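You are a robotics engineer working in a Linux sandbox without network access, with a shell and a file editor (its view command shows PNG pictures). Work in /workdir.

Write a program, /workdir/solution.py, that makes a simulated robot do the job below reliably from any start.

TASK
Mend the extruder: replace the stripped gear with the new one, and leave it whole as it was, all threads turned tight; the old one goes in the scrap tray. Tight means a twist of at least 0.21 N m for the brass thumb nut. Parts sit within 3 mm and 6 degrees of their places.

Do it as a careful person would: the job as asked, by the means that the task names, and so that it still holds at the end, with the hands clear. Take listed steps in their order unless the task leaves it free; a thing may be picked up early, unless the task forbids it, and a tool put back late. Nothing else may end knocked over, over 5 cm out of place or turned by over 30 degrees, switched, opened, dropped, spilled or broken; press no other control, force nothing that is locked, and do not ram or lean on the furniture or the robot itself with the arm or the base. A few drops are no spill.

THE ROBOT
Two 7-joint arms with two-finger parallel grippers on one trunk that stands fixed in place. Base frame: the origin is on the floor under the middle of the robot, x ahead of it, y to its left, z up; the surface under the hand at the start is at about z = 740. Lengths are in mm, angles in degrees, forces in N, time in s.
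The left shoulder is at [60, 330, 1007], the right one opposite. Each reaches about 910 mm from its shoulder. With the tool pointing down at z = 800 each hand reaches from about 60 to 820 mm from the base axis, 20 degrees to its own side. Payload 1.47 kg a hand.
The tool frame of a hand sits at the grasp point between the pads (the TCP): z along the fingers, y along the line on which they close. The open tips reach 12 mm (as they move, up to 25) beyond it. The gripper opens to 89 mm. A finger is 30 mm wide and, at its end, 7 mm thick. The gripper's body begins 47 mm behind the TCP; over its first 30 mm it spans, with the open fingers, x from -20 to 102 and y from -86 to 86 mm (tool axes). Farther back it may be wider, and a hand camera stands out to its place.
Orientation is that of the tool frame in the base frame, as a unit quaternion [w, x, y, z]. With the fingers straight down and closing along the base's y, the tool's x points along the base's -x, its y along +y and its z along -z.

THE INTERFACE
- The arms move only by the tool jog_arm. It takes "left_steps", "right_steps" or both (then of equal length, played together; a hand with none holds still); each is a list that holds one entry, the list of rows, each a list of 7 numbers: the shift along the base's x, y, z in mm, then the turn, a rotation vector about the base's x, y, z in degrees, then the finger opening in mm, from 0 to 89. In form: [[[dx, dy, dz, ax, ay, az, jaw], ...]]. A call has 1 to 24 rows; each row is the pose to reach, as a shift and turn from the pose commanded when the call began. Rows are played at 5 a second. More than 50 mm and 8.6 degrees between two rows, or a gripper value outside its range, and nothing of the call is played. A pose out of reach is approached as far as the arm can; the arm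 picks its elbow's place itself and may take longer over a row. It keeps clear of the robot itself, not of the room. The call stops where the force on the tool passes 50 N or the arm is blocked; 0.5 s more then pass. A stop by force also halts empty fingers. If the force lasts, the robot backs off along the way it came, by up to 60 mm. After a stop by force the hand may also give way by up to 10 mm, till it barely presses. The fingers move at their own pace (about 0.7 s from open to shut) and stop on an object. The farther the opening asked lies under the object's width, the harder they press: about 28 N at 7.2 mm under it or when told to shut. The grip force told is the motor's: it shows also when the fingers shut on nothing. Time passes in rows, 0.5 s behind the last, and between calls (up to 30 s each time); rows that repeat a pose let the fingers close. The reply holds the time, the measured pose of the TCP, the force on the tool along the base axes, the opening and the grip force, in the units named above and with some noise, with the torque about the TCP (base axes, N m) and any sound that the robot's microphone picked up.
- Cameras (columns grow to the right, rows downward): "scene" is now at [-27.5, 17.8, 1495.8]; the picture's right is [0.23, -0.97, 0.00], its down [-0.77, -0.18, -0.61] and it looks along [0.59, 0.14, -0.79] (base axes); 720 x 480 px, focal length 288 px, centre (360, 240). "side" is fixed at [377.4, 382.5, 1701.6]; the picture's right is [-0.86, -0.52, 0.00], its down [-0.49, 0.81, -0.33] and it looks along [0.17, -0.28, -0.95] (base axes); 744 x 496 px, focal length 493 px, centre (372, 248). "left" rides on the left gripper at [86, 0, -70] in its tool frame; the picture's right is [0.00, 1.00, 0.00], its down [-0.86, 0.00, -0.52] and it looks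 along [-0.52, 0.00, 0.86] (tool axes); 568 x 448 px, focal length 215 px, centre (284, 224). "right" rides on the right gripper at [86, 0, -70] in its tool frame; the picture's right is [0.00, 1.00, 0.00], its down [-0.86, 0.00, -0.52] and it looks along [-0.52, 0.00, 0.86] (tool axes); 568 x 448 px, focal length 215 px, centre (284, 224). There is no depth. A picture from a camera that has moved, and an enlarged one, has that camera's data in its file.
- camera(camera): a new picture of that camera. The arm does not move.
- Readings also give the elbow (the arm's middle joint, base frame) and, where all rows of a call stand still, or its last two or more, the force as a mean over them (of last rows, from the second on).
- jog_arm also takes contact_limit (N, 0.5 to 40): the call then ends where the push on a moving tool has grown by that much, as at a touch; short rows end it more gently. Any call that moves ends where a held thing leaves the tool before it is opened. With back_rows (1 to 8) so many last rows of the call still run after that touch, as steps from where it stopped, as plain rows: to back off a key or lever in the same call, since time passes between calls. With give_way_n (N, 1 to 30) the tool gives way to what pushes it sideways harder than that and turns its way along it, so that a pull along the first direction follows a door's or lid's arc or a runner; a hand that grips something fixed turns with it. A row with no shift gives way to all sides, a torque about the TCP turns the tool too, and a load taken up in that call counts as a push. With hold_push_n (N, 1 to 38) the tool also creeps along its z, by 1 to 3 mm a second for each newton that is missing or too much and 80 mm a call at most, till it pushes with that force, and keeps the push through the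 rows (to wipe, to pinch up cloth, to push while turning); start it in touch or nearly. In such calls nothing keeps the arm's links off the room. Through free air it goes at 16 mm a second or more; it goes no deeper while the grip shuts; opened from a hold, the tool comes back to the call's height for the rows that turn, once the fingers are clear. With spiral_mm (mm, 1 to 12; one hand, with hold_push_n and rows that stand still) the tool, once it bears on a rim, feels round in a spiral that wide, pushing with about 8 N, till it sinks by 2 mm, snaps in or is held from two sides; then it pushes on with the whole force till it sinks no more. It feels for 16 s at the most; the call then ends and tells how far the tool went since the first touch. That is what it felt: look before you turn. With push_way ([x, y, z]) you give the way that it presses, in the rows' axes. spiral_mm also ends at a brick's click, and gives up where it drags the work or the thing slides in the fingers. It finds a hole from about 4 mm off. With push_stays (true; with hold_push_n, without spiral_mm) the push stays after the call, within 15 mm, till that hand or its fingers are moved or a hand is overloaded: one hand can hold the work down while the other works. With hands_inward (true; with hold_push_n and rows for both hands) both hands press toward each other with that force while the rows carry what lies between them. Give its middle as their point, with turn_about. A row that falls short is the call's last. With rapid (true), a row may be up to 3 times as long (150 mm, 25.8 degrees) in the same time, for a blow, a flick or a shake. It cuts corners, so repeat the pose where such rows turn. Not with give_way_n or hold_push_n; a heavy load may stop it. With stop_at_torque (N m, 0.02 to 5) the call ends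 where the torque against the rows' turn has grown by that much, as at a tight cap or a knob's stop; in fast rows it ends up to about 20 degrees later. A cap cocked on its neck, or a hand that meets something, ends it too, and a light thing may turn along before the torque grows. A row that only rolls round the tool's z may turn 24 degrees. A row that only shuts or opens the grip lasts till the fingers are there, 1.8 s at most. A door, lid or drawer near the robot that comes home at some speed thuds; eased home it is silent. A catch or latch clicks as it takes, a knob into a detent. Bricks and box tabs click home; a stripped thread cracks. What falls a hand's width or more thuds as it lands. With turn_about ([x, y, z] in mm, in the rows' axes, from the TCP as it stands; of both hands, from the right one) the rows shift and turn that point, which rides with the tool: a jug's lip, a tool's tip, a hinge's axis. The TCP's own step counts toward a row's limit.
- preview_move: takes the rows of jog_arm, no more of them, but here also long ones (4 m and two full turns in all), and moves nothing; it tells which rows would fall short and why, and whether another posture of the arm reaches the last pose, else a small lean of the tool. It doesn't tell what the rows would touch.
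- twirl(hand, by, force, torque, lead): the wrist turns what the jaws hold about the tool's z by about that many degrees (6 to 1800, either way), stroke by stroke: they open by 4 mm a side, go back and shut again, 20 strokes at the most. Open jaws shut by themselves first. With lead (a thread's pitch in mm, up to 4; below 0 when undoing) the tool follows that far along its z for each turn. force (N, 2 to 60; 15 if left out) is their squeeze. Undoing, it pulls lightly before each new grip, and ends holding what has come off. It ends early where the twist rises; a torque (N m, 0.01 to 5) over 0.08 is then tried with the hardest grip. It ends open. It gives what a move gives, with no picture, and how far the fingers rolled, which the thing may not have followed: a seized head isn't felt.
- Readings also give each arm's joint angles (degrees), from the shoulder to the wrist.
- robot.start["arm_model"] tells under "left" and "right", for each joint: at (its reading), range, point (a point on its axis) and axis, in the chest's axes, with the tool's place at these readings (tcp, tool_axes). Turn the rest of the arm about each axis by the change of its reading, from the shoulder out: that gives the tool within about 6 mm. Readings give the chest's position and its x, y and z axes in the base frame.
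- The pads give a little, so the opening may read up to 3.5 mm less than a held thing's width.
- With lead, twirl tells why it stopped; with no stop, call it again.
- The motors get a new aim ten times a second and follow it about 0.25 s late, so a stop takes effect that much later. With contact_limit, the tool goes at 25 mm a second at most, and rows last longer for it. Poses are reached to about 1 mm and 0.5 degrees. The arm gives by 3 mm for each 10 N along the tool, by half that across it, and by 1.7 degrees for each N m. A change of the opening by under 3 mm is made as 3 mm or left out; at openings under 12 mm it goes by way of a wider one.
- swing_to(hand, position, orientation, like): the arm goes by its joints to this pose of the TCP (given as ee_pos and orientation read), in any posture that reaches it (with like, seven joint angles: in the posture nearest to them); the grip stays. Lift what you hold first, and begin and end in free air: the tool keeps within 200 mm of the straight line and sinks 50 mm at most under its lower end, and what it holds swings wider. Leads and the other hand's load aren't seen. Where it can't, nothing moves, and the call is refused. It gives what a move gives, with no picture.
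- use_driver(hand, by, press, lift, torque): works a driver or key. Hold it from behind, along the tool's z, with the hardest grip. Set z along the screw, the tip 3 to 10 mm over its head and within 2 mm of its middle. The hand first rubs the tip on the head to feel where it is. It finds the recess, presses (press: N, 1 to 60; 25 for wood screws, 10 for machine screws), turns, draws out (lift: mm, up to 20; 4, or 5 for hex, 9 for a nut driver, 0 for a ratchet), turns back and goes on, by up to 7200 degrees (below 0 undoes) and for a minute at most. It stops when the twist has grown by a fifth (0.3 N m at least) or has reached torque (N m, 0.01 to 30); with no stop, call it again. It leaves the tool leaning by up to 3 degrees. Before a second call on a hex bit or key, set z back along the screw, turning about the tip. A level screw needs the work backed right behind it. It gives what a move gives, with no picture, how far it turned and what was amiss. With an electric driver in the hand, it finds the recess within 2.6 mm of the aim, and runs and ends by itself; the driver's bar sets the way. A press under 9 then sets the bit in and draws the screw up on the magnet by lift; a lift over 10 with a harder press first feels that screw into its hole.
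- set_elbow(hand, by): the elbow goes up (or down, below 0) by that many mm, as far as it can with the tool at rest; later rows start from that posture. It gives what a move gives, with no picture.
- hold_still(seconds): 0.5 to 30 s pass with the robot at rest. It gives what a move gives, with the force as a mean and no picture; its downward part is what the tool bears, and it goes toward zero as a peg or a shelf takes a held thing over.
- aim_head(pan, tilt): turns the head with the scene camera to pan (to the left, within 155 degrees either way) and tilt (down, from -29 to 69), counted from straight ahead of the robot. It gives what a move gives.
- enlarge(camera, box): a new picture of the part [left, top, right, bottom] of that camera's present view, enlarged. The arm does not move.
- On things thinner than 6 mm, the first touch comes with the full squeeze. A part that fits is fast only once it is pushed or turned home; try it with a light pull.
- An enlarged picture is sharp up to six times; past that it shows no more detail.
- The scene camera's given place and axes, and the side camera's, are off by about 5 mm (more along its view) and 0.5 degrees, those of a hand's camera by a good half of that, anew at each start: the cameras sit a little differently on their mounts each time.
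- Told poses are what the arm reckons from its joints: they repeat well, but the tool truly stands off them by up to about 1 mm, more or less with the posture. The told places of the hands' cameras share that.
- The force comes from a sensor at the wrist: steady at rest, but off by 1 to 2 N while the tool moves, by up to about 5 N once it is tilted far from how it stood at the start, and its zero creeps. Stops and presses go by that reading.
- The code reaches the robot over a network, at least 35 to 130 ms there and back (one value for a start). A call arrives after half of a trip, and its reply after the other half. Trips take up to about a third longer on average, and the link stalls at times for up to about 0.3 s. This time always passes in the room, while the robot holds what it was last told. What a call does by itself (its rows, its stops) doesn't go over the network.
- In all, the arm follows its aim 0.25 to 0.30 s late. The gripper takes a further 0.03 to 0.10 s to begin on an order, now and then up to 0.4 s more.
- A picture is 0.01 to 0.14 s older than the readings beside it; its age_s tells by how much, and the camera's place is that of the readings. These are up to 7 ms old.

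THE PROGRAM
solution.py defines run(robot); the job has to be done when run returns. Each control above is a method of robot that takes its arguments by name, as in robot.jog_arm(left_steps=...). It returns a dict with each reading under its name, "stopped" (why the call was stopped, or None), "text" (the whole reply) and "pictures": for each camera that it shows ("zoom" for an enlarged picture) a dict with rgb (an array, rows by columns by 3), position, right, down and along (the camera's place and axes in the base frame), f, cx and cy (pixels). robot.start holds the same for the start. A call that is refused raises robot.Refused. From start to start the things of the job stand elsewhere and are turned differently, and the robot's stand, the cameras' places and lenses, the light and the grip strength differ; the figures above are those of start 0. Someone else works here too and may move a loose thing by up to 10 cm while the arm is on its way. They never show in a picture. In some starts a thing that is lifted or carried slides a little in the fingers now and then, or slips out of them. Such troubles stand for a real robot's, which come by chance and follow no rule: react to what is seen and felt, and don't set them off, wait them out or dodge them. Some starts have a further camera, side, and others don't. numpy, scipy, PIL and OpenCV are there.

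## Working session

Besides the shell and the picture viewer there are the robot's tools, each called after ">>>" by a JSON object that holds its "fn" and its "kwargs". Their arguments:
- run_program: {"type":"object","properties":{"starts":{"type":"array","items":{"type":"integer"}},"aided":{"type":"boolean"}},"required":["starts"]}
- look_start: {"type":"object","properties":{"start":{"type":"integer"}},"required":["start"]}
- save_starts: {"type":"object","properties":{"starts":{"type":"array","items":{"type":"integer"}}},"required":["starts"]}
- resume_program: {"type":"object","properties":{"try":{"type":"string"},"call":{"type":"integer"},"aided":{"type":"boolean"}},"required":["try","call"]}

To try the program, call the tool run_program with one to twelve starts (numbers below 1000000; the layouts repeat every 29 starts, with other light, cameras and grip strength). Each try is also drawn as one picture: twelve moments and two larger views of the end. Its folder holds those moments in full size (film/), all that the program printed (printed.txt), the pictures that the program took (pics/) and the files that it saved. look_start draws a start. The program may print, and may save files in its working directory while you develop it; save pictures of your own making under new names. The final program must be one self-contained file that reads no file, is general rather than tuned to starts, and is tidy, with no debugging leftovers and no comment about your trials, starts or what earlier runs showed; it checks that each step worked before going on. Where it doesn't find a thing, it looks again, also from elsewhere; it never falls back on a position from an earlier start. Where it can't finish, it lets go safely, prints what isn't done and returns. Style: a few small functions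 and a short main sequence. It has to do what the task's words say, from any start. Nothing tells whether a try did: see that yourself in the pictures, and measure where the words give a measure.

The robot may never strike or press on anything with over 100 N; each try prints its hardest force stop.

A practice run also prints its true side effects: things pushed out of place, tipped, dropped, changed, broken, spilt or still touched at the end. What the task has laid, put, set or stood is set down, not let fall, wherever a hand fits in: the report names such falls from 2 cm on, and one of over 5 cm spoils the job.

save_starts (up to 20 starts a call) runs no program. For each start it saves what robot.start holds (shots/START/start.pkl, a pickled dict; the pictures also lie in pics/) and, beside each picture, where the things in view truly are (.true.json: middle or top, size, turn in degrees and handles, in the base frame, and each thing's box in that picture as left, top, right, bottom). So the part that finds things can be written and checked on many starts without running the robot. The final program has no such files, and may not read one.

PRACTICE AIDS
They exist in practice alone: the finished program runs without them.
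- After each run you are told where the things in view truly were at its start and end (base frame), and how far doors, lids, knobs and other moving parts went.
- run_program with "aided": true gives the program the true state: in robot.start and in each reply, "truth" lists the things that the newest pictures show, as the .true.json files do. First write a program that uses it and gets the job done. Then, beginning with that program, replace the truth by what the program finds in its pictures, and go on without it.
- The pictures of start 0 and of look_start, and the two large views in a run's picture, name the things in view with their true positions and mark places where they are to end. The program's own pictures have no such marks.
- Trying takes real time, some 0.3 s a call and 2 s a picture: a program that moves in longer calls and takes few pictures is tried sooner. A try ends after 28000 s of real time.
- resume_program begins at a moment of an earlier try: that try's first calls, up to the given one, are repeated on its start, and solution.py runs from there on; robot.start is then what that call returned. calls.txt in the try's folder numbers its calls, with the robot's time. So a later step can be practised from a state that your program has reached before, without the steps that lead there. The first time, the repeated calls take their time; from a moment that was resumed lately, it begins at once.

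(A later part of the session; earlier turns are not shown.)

```bash
cd /workdir; cat dev/p1_*.py dev/p2_*.py
```

```text
"""Mend the extruder: take it apart, scrap the stripped gear, fit the new one and build it up again.

Lengths are in mm and angles in degrees. A pose is a 4 x 4 matrix in the base frame. A part's own frame
has its origin in the middle of its underside and z along its bore. The extruder's frame lies on the table
under the middle of the bridge, with y towards the motor. A hand's frame is the tool frame turned over, so
that z points up from the fingers and the camera sits on its -x side.
"""
from contextlib import suppress
from dataclasses import dataclass

import cv2
import numpy as np
from scipy.ndimage import binary_erosion, binary_fill_holes, binary_opening, distance_transform_edt, maximum_filter
from scipy.optimize import least_squares
from scipy.spatial.distance import cdist
from scipy.spatial.transform import Rotation


class Trouble(Exception):
    """A step did not work out."""


# ---------------------------------------------------------------- poses

def frame(place=(0, 0, 0), yaw=0.0, lean=(0, 0, 0)):
    """The pose at a place, turned about z by yaw and then leaned by a rotation vector."""
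    pose = np.eye(4)
    turn = Rotation.from_rotvec(lean, degrees=True) * Rotation.from_euler("z", yaw, degrees=True)
    pose[:3, :3], pose[:3, 3] = turn.as_matrix(), place
    return pose


def nudge(six):
    """The pose for a shift and a rotation vector."""
    return frame(six[:3], 0, six[3:])


def raised(pose, by):
    return frame((0, 0, by)) @ pose


def apply(pose, points):
    return np.asarray(points, float) @ pose[:3, :3].T + pose[:3, 3]


def yaw_of(pose):
    return np.degrees(np.arctan2(pose[1, 0] - pose[0, 1], pose[0, 0] + pose[1, 1]))


def tilt_of(pose):
    return np.degrees(np.arccos(np.clip(pose[2, 2], -1, 1)))


def tumbled(pose):
    return tilt_of(pose) > 15


def step_between(start, end):
    """The shift and the rotation vector, in the base's axes, that lead from one pose to another."""
    turn = Rotation.from_matrix(end[:3, :3] @ start[:3, :3].T).as_rotvec(degrees=True)
    return np.r_[end[:3, 3] - start[:3, 3], turn]


def stepped(pose, six):
    return frame(pose[:3, 3] + six[:3], 0, six[3:]) @ frame(-pose[:3, 3]) @ pose


def wrap(angle, period=360.0):
    return (angle + period / 2) % period - period / 2


def apart(a, b):
    """The distance between two poses, seen from above."""
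    return np.linalg.norm(a[:2, 3] - b[:2, 3])


# ---------------------------------------------------------------- outlines: rows of an edge point and its direction

def polygon(corners, z, step=3.0):
    rows = []
    for a, b in zip(corners, np.roll(corners, -1, axis=0)):
        length = np.linalg.norm(b - a)
        count = max(1, round(length / step))
        rows += [[*(a + (b - a) * (i + 0.5) / count), z, *((b - a) / length), 0] for i in range(count)]
    return np.array(rows)


def ring(radius, z, y=0.0, count=32):
    a = np.arange(count) * 2 * np.pi / count
    return np.c_[radius * np.cos(a), y + radius * np.sin(a), 0 * a + z, -np.sin(a), np.cos(a), 0 * a]


def box(half_x, half_y, z):
    return polygon(np.array([[1, 1], [-1, 1], [-1, -1], [1, -1]]) * [half_x, half_y], z)


def teeth(count, flank, z, phase=0.0):
    """A toothed rim; flank lists distance from the axis and half width, from a tooth's root to its tip."""
    tooth = np.array([complex(r, -w) for r, w in flank] + [complex(r, w) for r, w in flank[::-1]])
    corners = np.outer(np.exp(2j * np.pi * (np.arange(count) + phase) / count), tooth).ravel()
    return polygon(np.c_[corners.real, corners.imag], z)


# ---------------------------------------------------------------- pictures

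class View:
    """A picture, its camera's told pose and the error of the camera's mount."""

    def __init__(self, picture, mount=np.eye(4)):
        self.rgb = cv2.GaussianBlur(np.asarray(picture["rgb"], np.float32), (0, 0), 0.8)
        self.size = np.array(self.rgb.shape[1::-1])
        self.f, self.centre = picture["f"], np.array([picture["cx"], picture["cy"]]) - 0.5
        self.told, self.mount = np.eye(4), mount
        self.told[:3] = np.array([picture[key] for key in ("right", "down", "along", "position")]).T

    def project(self, points):
        seen = apply(np.linalg.inv(self.told @ self.mount), points)
        return seen[..., :2] / np.maximum(seen[..., 2:], 1.0) * self.f + self.centre

    def ray(self, point):
        way = point - self.told[:3, 3]
        return way / np.linalg.norm(way)

    def pixel_size(self, points):
        return np.linalg.norm(points - self.told[:3, 3], axis=-1) / self.f

    def sample(self, pixels):
        return cv2.remap(self.rgb, pixels.astype(np.float32), None, cv2.INTER_LINEAR)

    def flat(self, plane, half, cell):
        """The picture as it lies on a plane; rows run along the plane's x and columns along its y."""
        steps = np.arange(-half, half + 1) * cell
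        x, y = np.meshgrid(steps, steps, indexing="ij")
        return self.sample(self.project(apply(plane, np.dstack([x, y, 0 * x]))))

    def enlarged(self, robot, camera, pose, half):
        """A new, enlarged picture of the level circle of that radius round a pose."""
        pixels = np.clip(self.project(pose[:3, 3] + ring(half, 0)[:, :3]), 0, self.size)
        span = self.size * np.clip((np.ptp(pixels, axis=0) / self.size).max(), 1 / 6, 1)
        corner = np.clip((pixels.min(axis=0) + pixels.max(axis=0) - span) / 2, 0, self.size - span)
        reply = robot.enlarge(camera=camera, box=[int(value) for value in (*corner, *(corner + span))])
        return View(reply["pictures"]["zoom"], self.mount)


def edge_field(image):
    """Edge directions as complex numbers of twice the angle, near 1 in size on any clear edge."""
    image = cv2.GaussianBlur(np.log(image + 12), (0, 0), 1.0)
    slope = (cv2.Sobel(image, -1, 0, 1) + 1j * cv2.Sobel(image, -1, 1, 0)) / 8
    doubled = (slope ** 2).sum(axis=2)
    return (doubled / (np.abs(doubled) + 0.03 ** 2)).astype(np.complex64)


def match(view, outline, guess, reach=0, swing=0):
    """Slide and turn an outline in its plane round a guess; give the best score (0 to 1) and its pose."""
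    cell = max(view.pixel_size(guess[:3, 3]), np.clip(reach / 40, 0.3, 1.0))
    spots, normals = (outline[:, 0] + 1j * outline[:, 1]) / cell, -(outline[:, 3] - 1j * outline[:, 4]) ** 2
    span, margin = int(reach / cell), int(np.abs(spots).max()) + 2
    edges = {z: edge_field(view.flat(guess @ frame((0, 0, z)), span + margin, cell)) for z in set(outline[:, 2])}
    x, y = np.mgrid[-span:span + 1, -span:span + 1] * cell
    best = -1.0, guess
    for yaw in np.arange(-swing, swing + 0.01, np.degrees(1.5 / margin)):
        turn, total = np.exp(1j * np.radians(yaw)), 0
        for spot, normal, z in zip(np.rint(spots * turn + margin * (1 + 1j)), normals / turn ** 2, outline[:, 2]):
            i, j = int(spot.real), int(spot.imag)
            total = total + (edges[z][i:i + len(x), j:j + len(x)] * np.complex64(normal)).real
        scores = total / len(outline)
        if scores.max() > best[0]:
            best = scores.max(), guess @ frame((x.flat[scores.argmax()], y.flat[scores.argmax()], 0), yaw)
    return best


def nearest_edges(view, outline, pose, reach):
    """For each outline point: the picture's edge nearest to it, and its normal in mm per pixel (0: none)."""
    points = apply(pose, outline[:, :3])
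    pixels, scale = view.project(points), view.pixel_size(points)[:, None]
    along = view.project(apply(pose, outline[:, :3] + 0.1 * outline[:, 3:])) - pixels
    along /= np.linalg.norm(along, axis=1, keepdims=True)
    across, width = along[:, ::-1] * [1, -1], max(1.5, reach / np.median(scale))
    steps = np.arange(-np.ceil(width) - 1, np.ceil(width) + 1.1, 0.5)
    lines = pixels[:, None] + steps[:, None] * across[:, None]
    colours = sum(view.sample(lines + k * along[:, None]) for k in (-1, 0, 1)) / 3
    slope, steps = np.linalg.norm(colours[:, 2:] - colours[:, :-2], axis=2), steps[2:-2]
    before, here, after = slope[:, :-2], slope[:, 1:-1], slope[:, 2:]
    peaks = here * (here >= before) * (here >= after) / (np.linalg.norm(colours[:, 2:-2], axis=2) + 20)
    best = np.arange(len(pixels)), np.argmax(peaks * np.exp(-(steps / width) ** 2), axis=1)
    offset = steps[best[1]] + 0.25 * (before - after)[best] / np.minimum((before - 2 * here + after)[best], -1e-6)
    inside = np.all((pixels > width + 3) & (pixels < view.size - width - 3), axis=1)
    return pixels + offset[:, None] * across, across * scale * (inside & (peaks[best] > 0.015))[:, None]


def refine(sights, pose, slack):
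    """Fit pairs of a view and an outline to the pictures' edges; slack is how far the pose's six numbers may be off."""
    six = np.zeros(6)
    for reach in (1.2, 0.7, 0.4, 0.4):
        found = [(view, outline[:, :3], *nearest_edges(view, outline, pose @ nudge(six), reach))
                 for view, outline in sights]

        def misfit(x):
            gaps = np.hstack([[], *(((view.project(apply(pose @ nudge(x), points)) - edges) * normals).sum(axis=1)
                                    for view, points, edges, normals in found)])
            return np.r_[gaps / np.sqrt(1 + np.abs(gaps) / (0.15 * reach)), 0.1 * x / slack]

        six = least_squares(misfit, six, method="lm", x_scale=1.0).x
    return pose @ nudge(six)


def likeness(image, tint):
    """How near each pixel comes to a tint: log red / green, log blue / green and log brightness.

    The green mat serves as the reference for the light and the camera's colour cast.
    """
    light = np.log(image + 10)
    own = np.dstack([light[..., 0] - light[..., 1], light[..., 2] - light[..., 1], light.mean(axis=2)])
    green = own[(own[..., 0] < -0.12) & (own[..., 1] < -0.03)]
    cast = np.median(green, axis=0) - MAT if len(green) else 0
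    return np.exp(-(((own - cast - tint) / (0.25, 0.25, 0.7)) ** 2).sum(axis=2))


# ---------------------------------------------------------------- the parts

MAT, WHITE, GREY = (-0.26, -0.16, 4.55), (-0.02, -0.02, 5.25), (-0.03, 0.05, 4.8)
BRASS, BROWN, ORANGE, RED = (0.24, -0.86, 4.5), (0.3, -0.55, 4.1), (0.95, -0.7, 4.5), (1.33, -0.07, 4.3)

KNURL = [(13.0, 1.16), (14.0, 0.62)]
PINION = [(9.48, 1.34), (11.3, 1.55), (12.4, 1.15), (13.86, 0.45)]
WHEEL = [(21.44, 1.39), (23.2, 1.54), (24.4, 1.18), (25.85, 0.45)]
STUD_Y, IDLER_Y, DRIVE_Y, TOP = 73.2, 5.7, -30.7, 123.0

NUT = np.vstack([teeth(24, KNURL, 15), ring(3.3, 15)])
NUT_BELOW = np.vstack([teeth(24, KNURL, 5), ring(7, 0, 0, 48), ring(3.3, 0)])
BRIDGE = np.vstack([box(15.05, 86.2, 8), ring(4.5, 8, IDLER_Y), ring(4.5, 8, DRIVE_Y),
                    ring(3.5, 8, STUD_Y, 16), ring(3.5, 8, -STUD_Y, 16)])
BUSHING = np.vstack([ring(7.5, 8), ring(4.92, 8)])
BUSHING_BELOW = np.vstack([ring(7.5, 0), ring(4.92, 0)])
DRIVE = np.vstack([teeth(24, WHEEL, 10), ring(11, 22, 0, 64), ring(4.3, 22)])
DRIVE_BELOW = np.vstack([teeth(24, WHEEL, 0), ring(4.3, 0, 0, 64)])
DOUBLE = np.vstack([teeth(12, PINION, 26), ring(4.3, 26), teeth(24, WHEEL, 10, 0.5)])
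DOUBLE_BELOW = np.vstack([teeth(24, WHEEL, 0, 0.5), ring(4.3, 0, 0, 64)])
TRAY = np.vstack([box(55, 45, 22), box(52, 42, 22)])
EXTRUDER = np.vstack([box(15, 58, 108)[np.abs(box(15, 58, 108)[:, 4]) > 0.5],
                      ring(13.6, TOP, STUD_Y), ring(13.6, TOP, -STUD_Y),
                      ring(4.5, 108, IDLER_Y, 12), ring(4.5, 108, DRIVE_Y, 12)])
MOTOR_PINION = np.vstack([ring(13, z, 42, 12) for z in (66, 77)])
EXTRUDER_BODY = np.vstack([box(50, 100, 15), box(30, 90, 40), box(30, 90, 64), box(10, 70, 64), MOTOR_PINION,
                           *(ring(7, z, y, 8) for z in (80, 100, 119) for y in (STUD_Y, -STUD_Y)),
                           *(ring(4, z, y, 8) for z in (85, 106) for y in (IDLER_Y, DRIVE_Y))])[:, :3]

LYING = np.array([9, 9, 0.01, 0.01, 0.01, 9])
UPRIGHT = np.array([9, 9, 9, 0.01, 0.01, 9])
LOOSE = np.full(6, 9.0)
LEANS = [frame(yaw=heading) @ frame(lean=(0, tilt, 0)) for tilt in range(0, 181, 15)
         for heading in np.linspace(0, 360, max(1, round(24 * np.sin(np.radians(tilt)))), endpoint=False)]
TIPPING = 60        # the pitch of a hand that is to tip a tumbled part over


@dataclass(eq=False)
class Part:
    name: str
    tint: tuple
    outline: np.ndarray             # its edges as seen from above
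    underside: np.ndarray = None    # and from below, if it can tumble
    sure: float = 0.5               # the score of its outline from which on it counts as seen
    period: float = 15              # the least turn that leaves it looking the same
    neck: float = 0.0               # its width where it is gripped when upright
    tips: float = 1.5               # how far over its underside the fingertips then end
    sides: range = range(0, 360, 15)  # and the hand's yaws at which that can be done
    waist: float = 5.0              # the height of the middle of its widest rim
    place: tuple = None             # where it belongs in the extruder's frame
    pin: float = 0.0                # how far the pin that it sits on stands out over that place
    halfway: float = 90             # the tilt at which it can rest between upside down and upright
    berth: float = 0.0              # the room that a hand needs at it; it grows while gripping fails
    pose: np.ndarray = None         # where it was last seen
    seat: np.ndarray = None         # where the arm that works on it saw it in the extruder
    arm: "Arm" = None

    @property
    def radius(self):
        return np.hypot(*self.outline[:, :2].T).max()

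    @property
    def breadth(self):
        """Half its extent the narrow way."""
        return np.abs(self.outline[:, :2]).max(axis=0).min()

    @property
    def height(self):
        return self.outline[:, 2].max()

    @property
    def width(self):
        return 2 * self.radius if tumbled(self.pose) else self.neck

    def middle(self, pose):
        return frame(apply(pose, (0, 0, self.height / 2)))

    def points(self, pose):
        below = self.outline * [1, 1, 0, 1, 1, 1] if self.underside is None else self.underside
        return apply(pose, np.vstack([self.outline, below])[::3, :3])

    def alike(self, pose):
        return [pose @ frame(yaw=yaw) for yaw in np.arange(0, 360, self.period)]

    def grips(self, pose, pitch):
        """The hand's poses that grip it, pitched by that much about the line on which the fingers close."""
        angle = np.radians(pitch)
        hand = frame((15 * (1 - np.sin(angle)) * np.cos(angle), 0, 0), 0, (0, pitch, 0)) @ frame((-15, 0, 25))
        if not tumbled(pose):
            return [pose @ frame((0, 0, self.tips), yaw) @ hand for yaw in self.sides]
        x, y, z = apply(pose, (0, 0, self.waist))
        z = max(z - 12.5, self.points(pose)[:, 2].min() + 1.5)
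        heading = np.degrees(np.arctan2(pose[1, 2], pose[0, 2]))
        yaws = range(0, 360, 15) if tilt_of(pose) > 170 else [0] if pitch == TIPPING else [0, 180]
        return [frame((x, y, z), heading + yaw) @ hand for yaw in yaws]

    def tipped(self, pose, hand):
        """The hand's pose that has tipped it from upside down to halfway, or from there to where it falls upright."""
        tilt, pivot = tilt_of(pose), apply(pose, (0, 0, self.waist))
        turn = tilt - self.halfway if tilt > self.halfway + 15 else min(tilt, 90)
        return frame(pivot, 0, -turn * hand[:3, 1]) @ frame(-pivot) @ hand

    def sights(self, views, pose):
        """Each view that does not show it edge-on, with the outline of the side that it shows."""
        facings = [-view.ray(pose[:3, 3]) @ pose[:3, 2] for view in views]
        sights = [(view, self.outline if facing > 0 else self.underside)
                  for view, facing in zip(views, facings) if abs(facing) > 0.33]
        return [sight for sight in sights if sight[1] is not None]

    def scores(self, views, pose):
        return sorted([0, 0] + [match(*sight, pose)[0] for sight in self.sights(views, pose)])

    def locate(self, view, guess, reach, slack):
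        """Its pose in a picture, near an upright guess; None if it is not there."""
        pose = match(view, self.outline, guess, reach, min(15, self.period / 2))[1]
        pose = refine([(view, self.outline)], pose, slack)
        return pose if match(view, self.outline, pose)[0] > self.sure else None

    def recognise(self, views, middle, floor):
        """Its pose near a place and over a floor, as the last view shows and another confirms it; or None."""
        view, leans = views[-1], LEANS[:1] if self.underside is None else LEANS
        guesses = [middle @ lean @ frame((0, 0, -self.height / 2)) for lean in leans]
        found = [(*match(*sight, guess, 8 + self.radius - self.breadth / 2, self.period / 2), sight)
                 for guess in guesses for sight in self.sights([view], guess)]
        rated = [(self.sure + 0.15, None)]
        for _, pose, sight in sorted(found, key=lambda item: -item[0])[:6]:
            pose = refine([sight], pose, UPRIGHT if self.underside is None else LOOSE)
            ray = view.ray(apply(pose, sight[1][:, :3]).mean(axis=0))
            poses = [frame(ray * depth) @ pose for depth in np.arange(-24, 24, 0.8)]
            pose = max(poses, key=lambda pose: sum(self.scores(views[:-1], pose)))
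            pose = refine(self.sights(views, pose), pose, LOOSE)
            if self.points(pose)[:, 2].min() > floor - 4:
                rated.append((self.scores(views, pose)[-2], pose))
        return max(rated, key=lambda item: item[0])[1]

    def blobs(self, views, plane, half, cell):
        """How much each place of a plane looks like it by its colour."""
        like = np.mean([likeness(view.flat(plane, half, cell), self.tint) for view in views], axis=0)
        inner, outer = 0.6 * self.breadth / cell, 2 * self.radius / cell
        return cv2.GaussianBlur(like, (0, 0), inner) - 2 * cv2.GaussianBlur(like, (0, 0), outer)
```

```bash
cd /workdir; cat dev/p3_*.py dev/p4_*.py
```

```text
# ---------------------------------------------------------------- arms

FLIP = (-1, 1, -1)


class Arm:
    """One arm with its gripper and its camera."""

    def __init__(self, robot, name):
        self.robot, self.name, self.side = robot, name, 1 if name == "left" else -1
        self.shoulder = np.array(robot.start["chest position"]) + [60, 330 * self.side, 0]
        self.read(robot.start)
        self.jaw = min(self.gap, 89.0)
        self.camera = View(robot.start["pictures"][name])
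        self.camera_place = np.linalg.inv(self.pose) @ self.camera.told

    def read(self, reply, planned=None):
        """Take over a reply's readings; aim is the best guess of the pose that the next rows start from."""
        self.reply, self.pose = reply, frame(reply[self.name + "_ee_pos"])
        self.pose[:3, :3] = Rotation.from_quat(np.roll(reply[self.name + "_orientation"], -1)).as_matrix() * FLIP
        self.force, self.torque = np.array(reply[self.name + "_ft_force"]), np.array(reply[self.name + "_torque"])
        self.gap, self.squeeze = reply[self.name + "_finger_gap"], reply[self.name + "_finger_force"]
        self.aim = self.pose if planned is None else stepped(planned, 0.3 * step_between(planned, self.pose))

    def jog(self, poses, **options):
        """Play poses as rows; tell whether the hand got to the last one."""
        rows = [[*step_between(self.aim, pose).tolist(), float(self.jaw)] for pose in poses]
        reply = self.robot.jog_arm(**{self.name + "_steps": [rows]}, **options)
        arrived = not reply["stopped"] and "out of reach" not in reply["text"]
        self.read(reply, poses[-1] if arrived and "hold_push_n" not in options else None)
        return arrived

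    def coordinates(self, pose, near=135):
        """Place, yaw and lean of a pose, with the yaw counted as the wrist's roll is when near that angle."""
        yaw = self.side * near + wrap(yaw_of(pose) - self.side * near)
        return np.r_[pose[:3, 3], yaw, step_between(frame(yaw=yaw), pose)[3:]]

    def roll(self, pose):
        return self.side * self.coordinates(pose)[3]

    def path(self, stops, step=40.0):
        """The poses that lead straight from stop to stop, turning the way that the wrist can."""
        points = [self.coordinates(self.aim, self.reply[self.name + "_joint angles"][6] + 135)]
        for stop in stops:
            way = self.coordinates(stop) - points[-1]
            way[3] = wrap(way[3]) if abs(wrap(way[3])) < 10 else way[3]
            count = int(max(np.linalg.norm(way[:3]) / step, (abs(way[3]) + np.linalg.norm(way[4:])) / 8.3) + 0.999)
            points += [points[-1] + way * (i + 1) / count for i in range(count)]
        return [frame(point[:3], point[3], point[4:]) for point in points[1:] + points[-1:]]

    def move(self, *stops, step=40.0, **options):
        """Tell whether the hand got by all these poses to the last one."""
        path = self.path(stops, step)
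        return all(self.jog(path[i:i + 24], **options) for i in range(0, len(path), 24))

    def go(self, *stops, step=40.0):
        """Move through free air."""
        if not self.move(*stops, step=step):
            raise Trouble(f"the {self.name} arm was stopped on its way")

    def lower(self, by, step, force):
        """Go down till the hand feels that force; tell whether it went all the way."""
        return self.move(raised(self.aim, -by), step=step, contact_limit=force)

    def grip(self, jaw):
        self.jaw = jaw
        self.jog([self.aim] * 2)

    def holds(self, part):
        return abs(self.gap - part.width) < 3 and self.squeeze > 5

    def twirl(self, **options):
        self.read(self.robot.twirl(hand=self.name, **options))
        self.jaw = self.gap
        return self.reply

    def rest(self):
        """Go aside, and there take up the posture with the elbow outwards."""
        pose = frame((330, 480 * self.side, 1060), 90 * self.side)
        self.move(pose)
        orientation = np.roll(Rotation.from_matrix(pose[:3, :3] * FLIP).as_quat(), 1)
        with suppress(self.robot.Refused):
            self.read(self.robot.swing_to(hand=self.name, position=pose[:3, 3].tolist(),
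                                          orientation=orientation.tolist(), like=[-108, 78, 135, 123, -51, 118, -60]))

    def reaches(self, pose):
        """Whether the wrist can get to where it has to be for this pose of the hand."""
        wrist = (apply(pose, (0, 0, 247)) - self.shoulder) @ pose[:3, :3]
        return 200 < np.hypot(np.hypot(*wrist[:2]) - 76, wrist[2]) < 641

    def within_reach(self, pose):
        """The pose, drawn in towards the shoulder as far as is needed."""
        inward = np.r_[self.shoulder[:2] - pose[:2, 3], 0] / 100
        poses = (frame(inward * i) @ pose for i in range(100))
        return frame(inward * 3) @ next(filter(self.reaches, poses), pose)

    def look(self, pose, half):
        """An enlarged picture of what lies round a pose."""
        self.camera.told = self.pose @ self.camera_place
        return self.camera.enlarged(self.robot, self.name, pose, half)


# ---------------------------------------------------------------- the work place

CELL, HALF = 5.0, 80        # the map of the table: a cell's size, and the cells from its middle to its border


class Bench:
    """The arms and all that is known of the things on the table."""

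    def __init__(self, robot):
        self.robot, self.arms = robot, [Arm(robot, "left"), Arm(robot, "right")]
        self.arm, self.held, self.grasp = self.arms[0], None, None
        self.site = self.scene = self.room = self.paper = None
        self.nuts = [Part(name, BRASS, NUT, NUT_BELOW, 0.4, neck=28, tips=4.5, waist=10, place=(0, y, 108), pin=11)
                     for name, y in (("first thumb nut", STUD_Y), ("second thumb nut", -STUD_Y))]
        self.bridge = Part("bridge", GREY, BRIDGE, period=360, neck=30, sides=(90, 270), place=(0, 0, 100), pin=19)
        self.bushing = Part("bushing", BRASS, BUSHING, BUSHING_BELOW, 0.45, neck=15, waist=4,
                            place=(0, IDLER_Y, 91), pin=15)
        self.drive = Part("drive gear", ORANGE, DRIVE, DRIVE_BELOW, 0.3, neck=22, tips=13, place=(0, DRIVE_Y, 77), pin=29)
        self.old, self.new = [Part(name, tint, DOUBLE, DOUBLE_BELOW, 0.28, period=30, neck=27, tips=13,
                                   sides=range(15, 360, 30), place=(0, IDLER_Y, 65), pin=41, halfway=127)
                              for name, tint in (("stripped gear", BROWN), ("new gear", WHITE))]
        self.tray = Part("scrap tray", RED, TRAY, sure=0.4, period=180)
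        self.parts = [*self.nuts, self.bridge, self.bushing, self.drive, self.old, self.new, self.tray]

    def use(self, arm):
        """Work with this arm from now on, with the other one out of the way."""
        if arm is not self.arm:
            self.arm.rest()
        self.arm = arm
        return arm

    def by_nearness(self, pose):
        return sorted(self.arms, key=lambda arm: np.linalg.norm(arm.shoulder - pose[:3, 3]))

    def others(self, part):
        return [other for other in self.parts if other is not part and other.pose is not None]

    def on_extruder(self, pose):
        return pose[2, 3] > self.site[2, 3] + 45

    def on_pin(self, part, pose):
        return self.on_extruder(pose) and not tumbled(pose) and apart(pose, self.site @ frame(part.place)) < 5

    def over(self, hand, part):
        """The pose above this one at which the fingers and a part in them pass over everything."""
        lowest = 25 + part.tips + 10 * np.sin(np.radians(tilt_of(hand)))
        return raised(hand, max(0, self.site[2, 3] + TOP + 5 + lowest - hand[2, 3]))

    def obstacles(self, part):
        return np.vstack([apply(self.site, EXTRUDER_BODY), self.paper,
                          *(other.points(other.pose) for other in self.others(part))])

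    def best(self, arm, part, pose, hands, roll=90):
        """The cost and the best of the hand's poses for a part at a pose; the cost is infinite if none will do.

        It rises as the hand has less room. Among equals, the hand that is nearest to that roll is taken.
        """
        obstacles, rated = self.obstacles(part), [(np.inf, np.inf, None)]
        for hand in hands:
            tipping = tilt_of(hand) > TIPPING - 5
            poses = [hand, part.tipped(pose, hand)] if tipping else [hand]
            in_range = 30 < arm.roll(hand) < 190 if tipping else -10 < arm.roll(hand) < 275
            if in_range and all(arm.reaches(one) for one in [*poses, self.over(hand, part)]):
                if self.on_pin(part, pose):
                    cost = abs(wrap(yaw_of(hand) - yaw_of(self.site) - 90, 180))
                else:
                    room = min(clearance(one, part.width + 12, obstacles) for one in poses)
                    awkward = max(0, abs(arm.roll(hand) - 110) - 50) * tipping
                    cost = 5 * max(0, 15 - room) + awkward if room > part.berth else np.inf
                rated.append((cost + 0.15 * abs(arm.roll(hand) - roll), cost, hand))
        return min(rated, key=lambda item: item[0])[1:]

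    def best_grip(self, part, pose, way):
        return self.best(way[0], part, pose, part.grips(pose, way[1]))

    def best_way(self, part, pose, favourite):
        """The arm and the pitch of its hand that suit a part at a pose: the favourite if it will do, None if none will."""
        pitches = [0] if self.on_pin(part, pose) else [0, 8, 16, 24, 32]
        if favourite[1] == TIPPING and not self.on_extruder(pose):
            pitches = [TIPPING, *pitches]
        costs = {(arm, pitch): self.best_grip(part, pose, (arm, pitch))[0] + 60 * ((arm, pitch) != favourite) + 25 * rank
                 for arm in self.arms for rank, pitch in enumerate(pitches)}
        return min(costs, key=costs.get) if min(costs.values()) < np.inf else None

    def mat_places(self, room):
        """A grid of places with that much bare mat round them."""
        cells = np.argwhere(self.room[::3, ::3] > room) * 3 - HALF
        return apply(self.site, np.c_[cells * CELL, np.zeros(len(cells))])

    def space_round(self, points, obstacles):
        """How much bare mat there is round these points."""
        cells = np.rint(apply(np.linalg.inv(self.site), points)[:, :2] / CELL + HALF).clip(0, 2 * HALF).astype(int)
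        return min(self.room[tuple(cells.T)].min(), cdist(points[:, :2], obstacles[:, :2]).min())

    def free_spot(self, *ways):
        """A pose on the mat for the held part, where it can be gripped again in these ways.

        The way there should be short, above all over the extruder, with little turn and away from the table's edge.
        """
        part, now = self.held, self.arm.pose @ self.grasp
        laid = frame(-now[:3, 3]) @ now if tumbled(now) else frame(yaw=yaw_of(now))
        laid, obstacles = raised(laid, -part.points(laid)[:, 2].min()), self.obstacles(part)
        places = self.mat_places(25)
        lines = apply(np.linalg.inv(self.site), np.linspace(now[:3, 3], places, 40))
        share = np.all(np.abs(lines[..., :2]) < (60, 110), axis=2).mean(axis=0)
        effort = np.linalg.norm(places - now[:3, 3], axis=1) * (1 + 4 * share) + 0.3 * (self.site[0, 3] - places[:, 0]).clip(0)
        turns = np.arange(-180, 180, 30)
        order = np.argsort((effort[:, None] + np.abs(turns)).ravel())
        for margin, cost in ((30, 10), (15, 45)):
            for index in order:
                spot = frame(places[index // len(turns)], turns[index % len(turns)]) @ laid
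                if (self.space_round(part.points(spot)[::2], obstacles) > margin
                        and self.best(self.arm, part, spot, [spot @ np.linalg.inv(self.grasp)])[0] < cost
                        and all(self.best_grip(part, spot, way)[0] < cost for way in ways)):
                    return spot
        raise Trouble(f"there is no room to set the {part.name} down")


def clearance(hand, jaw, points, load=((0, 0, 0),)):
    """How near the points come to a load, the fingers, their links, the gripper with its camera and the wrist."""
    local = apply(np.linalg.inv(hand), points)
    boxes = [(-15, 15, jaw / 2 + 8, -25, 5), (-18, 18, jaw / 2 + 42, 5, 47),
             (-102, 25, jaw / 2 + 42, 47, 77), (-102, 50, 55, 77, 250)]
    corners = [((back, -side, low), (front, side, high)) for back, front, side, low, high in boxes]
    corners.append((np.min(load, axis=0), np.max(load, axis=0)))
    return np.linalg.norm([local - np.clip(local, *pair) for pair in corners], axis=2).min(initial=100)


def skim(bench, line):
    """The hand's poses along a line, each sunk as low as the held part and the hand may safely go."""
    part = bench.held
    obstacles, load, heights = bench.obstacles(part), part.points(bench.grasp), []
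    for hand in line:
        hand = bench.over(hand, part)
        while (apply(hand, load)[:, 2].min() > bench.site[2, 3] + 35
               and clearance(raised(hand, -4), bench.arm.gap, obstacles, load) > 7):
            hand = raised(hand, -4)
        heights.append(hand[2, 3])
    return [raised(hand, z - hand[2, 3]) for hand, z in zip(line, maximum_filter(heights, 3))]


def travel(bench, part, goal):
    """Take the hand to a pose, over everything and clear of the leaflet; with a part in it, slowly and low."""
    arm = bench.arm
    start, end = bench.over(arm.aim, part), bench.over(goal, part)
    routes = [(start, frame((-back, 0, 0)) @ start, frame((-back, 0, 0)) @ end, end) for back in (0, 80, 160)]
    route = max(routes, key=lambda stops: min(5, *(clearance(one, arm.jaw, bench.paper) for one in arm.path(stops))))
    if bench.held:
        route = skim(bench, arm.path(route, 6))
    arm.go(*route, goal, step=14 if bench.held else 40)


# ---------------------------------------------------------------- finding things

def find_extruder(bench):
    """Find the extruder roughly, with the head's camera."""
    for arm in bench.arms:
        arm.rest()
    for pan in (0, 30, -30):
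        bench.robot.aim_head(pan=pan, tilt=50)
        ahead = frame(yaw=pan) @ frame((600, 0, 740))
        bench.scene = View(bench.robot.camera(camera="scene")["pictures"]["scene"])
        score, bench.site = match(bench.scene.enlarged(bench.robot, "scene", ahead, 330), EXTRUDER, ahead, 250, 180)
        if score > 0.68:
            return
    raise Trouble("the extruder is not to be seen")


def calibrate(bench, arm):
    """Sight both nuts from several sides; that gives the error of the camera's mount and the extruder's pose."""
    marks, spot = [], apply(bench.site, (0, 0, TOP + 55)) + (0, 40 * arm.side, 0)
    bench.use(arm)
    for yaw, pitch in ((30, 0), (90, 25), (90, -25), (180, 0), (250, 0)):
        arm.go(arm.within_reach(frame(spot, yaw * arm.side) @ frame(lean=(0, pitch, 0))))
        for nut in bench.nuts:
            guess, top = bench.site @ frame(nut.place), (0, 0, nut.height)
            view = arm.look(guess @ frame(top), 40)
            pose = nut.locate(view, guess, 25, UPRIGHT)
            if pose is not None:
                marks.append((view, np.add(nut.place, top), view.project(apply(pose, top))))
    if len(marks) < 5:
        raise Trouble(f"the {arm.name} hand's camera does not show the nuts")

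    def misfit(x):
        gaps = []
        for view, place, pixel in marks:
            view.mount, point = nudge(x[:6]), apply(bench.site @ frame(x[6:9], x[9]), place)
            gaps += list((view.project(point) - pixel) * view.pixel_size(point))
        return np.r_[np.array(gaps) / 0.4, x[:3] / 3, x[3:6] / 0.4, x[8] / 0.6]

    x = least_squares(misfit, np.zeros(10), loss="soft_l1", f_scale=2).x
    arm.camera.mount, bench.site = nudge(x[:6]), bench.site @ frame(x[6:9], x[9])


def map_table(bench):
    """Map how much bare mat there is round each place, and where the leaflet stands; it leans back."""
    bench.arm.rest()
    plan = bench.scene.enlarged(bench.robot, "scene", bench.site, 420).flat(bench.site, HALF, CELL)
    mat, white = likeness(plan, MAT), likeness(plan, WHITE)
    bench.room = distance_transform_edt(np.pad(mat > np.maximum(white, 0.5), 1))[1:-1, 1:-1] * CELL
    paper = np.pad(white > np.maximum(mat, 0.4), ((0, 1), (0, 0)), constant_values=True)
    paper = binary_opening(binary_fill_holes(paper), np.ones((13, 13)))
    rim = (np.argwhere(paper & ~binary_erosion(paper)) - HALF)[::2] * CELL
    foot = apply(bench.site, np.c_[rim, np.zeros(len(rim))])
    bench.paper = np.vstack([foot + (0.4 * z, 0, z) for z in range(5, 290, 35)])


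def view_from(bench, part, hand, pose, half):
    """A list of the picture of a pose from a pose of the hand; it is empty if the hand cannot be there."""
    hand = bench.arm.within_reach(hand)
    if clearance(hand, 89, bench.paper) < 15:
        return []
    with suppress(Trouble):
        travel(bench, part, hand)
    return [bench.arm.look(pose, half)]


def spots(bench, part, middle):
    """The places on the table round a pose, and on the extruder, that look most like a part by their colour."""
    arm, cell, half = bench.arm, 3.0, 140
    hands = [frame(apply(middle, (x, y * arm.side, 300)), yaw * arm.side) @ frame(lean=(0, 20, 0))
             for x, y, yaw in ((0, 140, 90), (-140, 0, 45), (0, -100, 90))]
    views = [view for hand in hands for view in view_from(bench, part, hand, middle, 600)]
    if not views:
        return []
    known = [apply(bench.site, MOTOR_PINION[:, :3]), *(other.points(other.pose) for other in bench.others(part)
                                                if other.tint in (BRASS, BROWN))]
    for view in views:
        for points in known:
            cv2.fillConvexPoly(view.rgb, cv2.convexHull(view.project(points).round().astype(np.int32)), (0, 0, 0))
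    levels = np.arange(part.height / 2, TOP + 15, 12)
    blobs = np.dstack([part.blobs(views, raised(middle, z), half, cell) - z / 4000 for z in levels])
    x, y = np.mgrid[-half:half + 1, -half:half + 1] * cell
    on_site = np.abs(apply(np.linalg.inv(bench.site) @ middle, np.dstack([x, y, 0 * x]))[..., :2])
    blobs[..., 0] *= np.any(on_site > (50, 100), axis=2) & (x + middle[0, 3] > bench.mat_places(5)[:, 0].min() - 15)
    blobs[..., 1:] *= np.all(on_site < (55, 105), axis=2)[..., None] * np.where(levels[1:] < 60, 0.5, 1)
    peaks = np.argwhere((blobs == maximum_filter(blobs, (9, 9, 5))) & (blobs > 0.02))
    found = [middle @ frame(((i - half) * cell, (j - half) * cell, levels[k]))
             for i, j, k in sorted(peaks, key=lambda peak: -blobs[tuple(peak)])]
    return [spot for spot in found
            if cdist(np.linspace(bench.site[:3, 3], spot[:3, 3]), bench.paper).min(initial=100) > 22][:3]


def examine(bench, part, spot, looks):
    """Look at a place from up to so many sides, till the part is recognised there; give its pose or None."""
    arm, views = bench.use(bench.by_nearness(spot)[0]), []
    floor = bench.site[2, 3] + 64 * np.all(np.abs(apply(np.linalg.inv(bench.site), spot[:3, 3])[:2]) < (25, 85))
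    twins = [other.middle(other.pose) for other in bench.others(part) if abs(other.radius - part.radius) < 2]
    for heading in (45, 90, 0, -45, 135, 180, 225, 270)[:looks]:
        camera = frame(spot[:3, 3], heading * arm.side) @ frame((-220, 0, 160))
        hand = frame(camera[:3, 3], max(0, heading) * arm.side) @ frame((86, 0, 0))
        for view in view_from(bench, part, hand, spot, 1.5 * part.radius + 20):
            views.append(view)
            pose = part.recognise(views, spot, floor) if len(views) > 1 else None
            if pose is not None and all(apart(part.middle(pose), twin) > 10 for twin in twins):
                return pose
    return None


def sightings(bench, part):
    """Examine the place where a part was last, and then likely spots round it and farther out to either side."""
    last = bench.site if part.pose is None else part.middle(part.pose)
    if part.pose is not None:
        yield examine(bench, part, last, 3)
    for shift in (0, 300, -300, 100, -100):
        middle = frame((last[0, 3], last[1, 3] + shift, bench.site[2, 3]))
        bench.use(bench.by_nearness(middle)[0])
        for spot in spots(bench, part, middle):
            yield examine(bench, part, spot, 8)


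def find(bench, part):
    """Search for a part, and note how it lies."""
    for arm in bench.arms:
        arm.jaw = 89.0
    pose = next((pose for pose in sightings(bench, part) if pose is not None), None)
    if pose is None:
        raise Trouble(f"the {part.name} is not to be seen")
    if part is bench.bushing and tilt_of(pose) > 90:
        pose = pose @ frame((0, 0, part.height), 0, (180, 0, 0))
    part.pose = frame(pose[:3, 3], yaw_of(pose)) if np.radians(tilt_of(pose)) * part.radius < 2 else pose


def see(bench, part, slack=LYING):
    """Look at an upright part where it should be, and note where it is."""
    view = bench.arm.look(raised(part.pose, part.height), part.radius + 14)
    pose = part.locate(view, part.pose, 10, slack)
    if pose is None:
        raise Trouble(f"the {part.name} is not where it was")
    part.pose = pose


def survey(bench):
    find_extruder(bench)
    for arm in bench.arms:
        calibrate(bench, arm)
    map_table(bench)
    for part in (*bench.nuts, bench.bridge, bench.bushing, bench.drive, bench.old):
        part.pose = bench.site @ frame(part.place)
        part.arm = bench.by_nearness(part.pose)[0]
    find(bench, bench.new)
    find(bench, bench.tray)
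```

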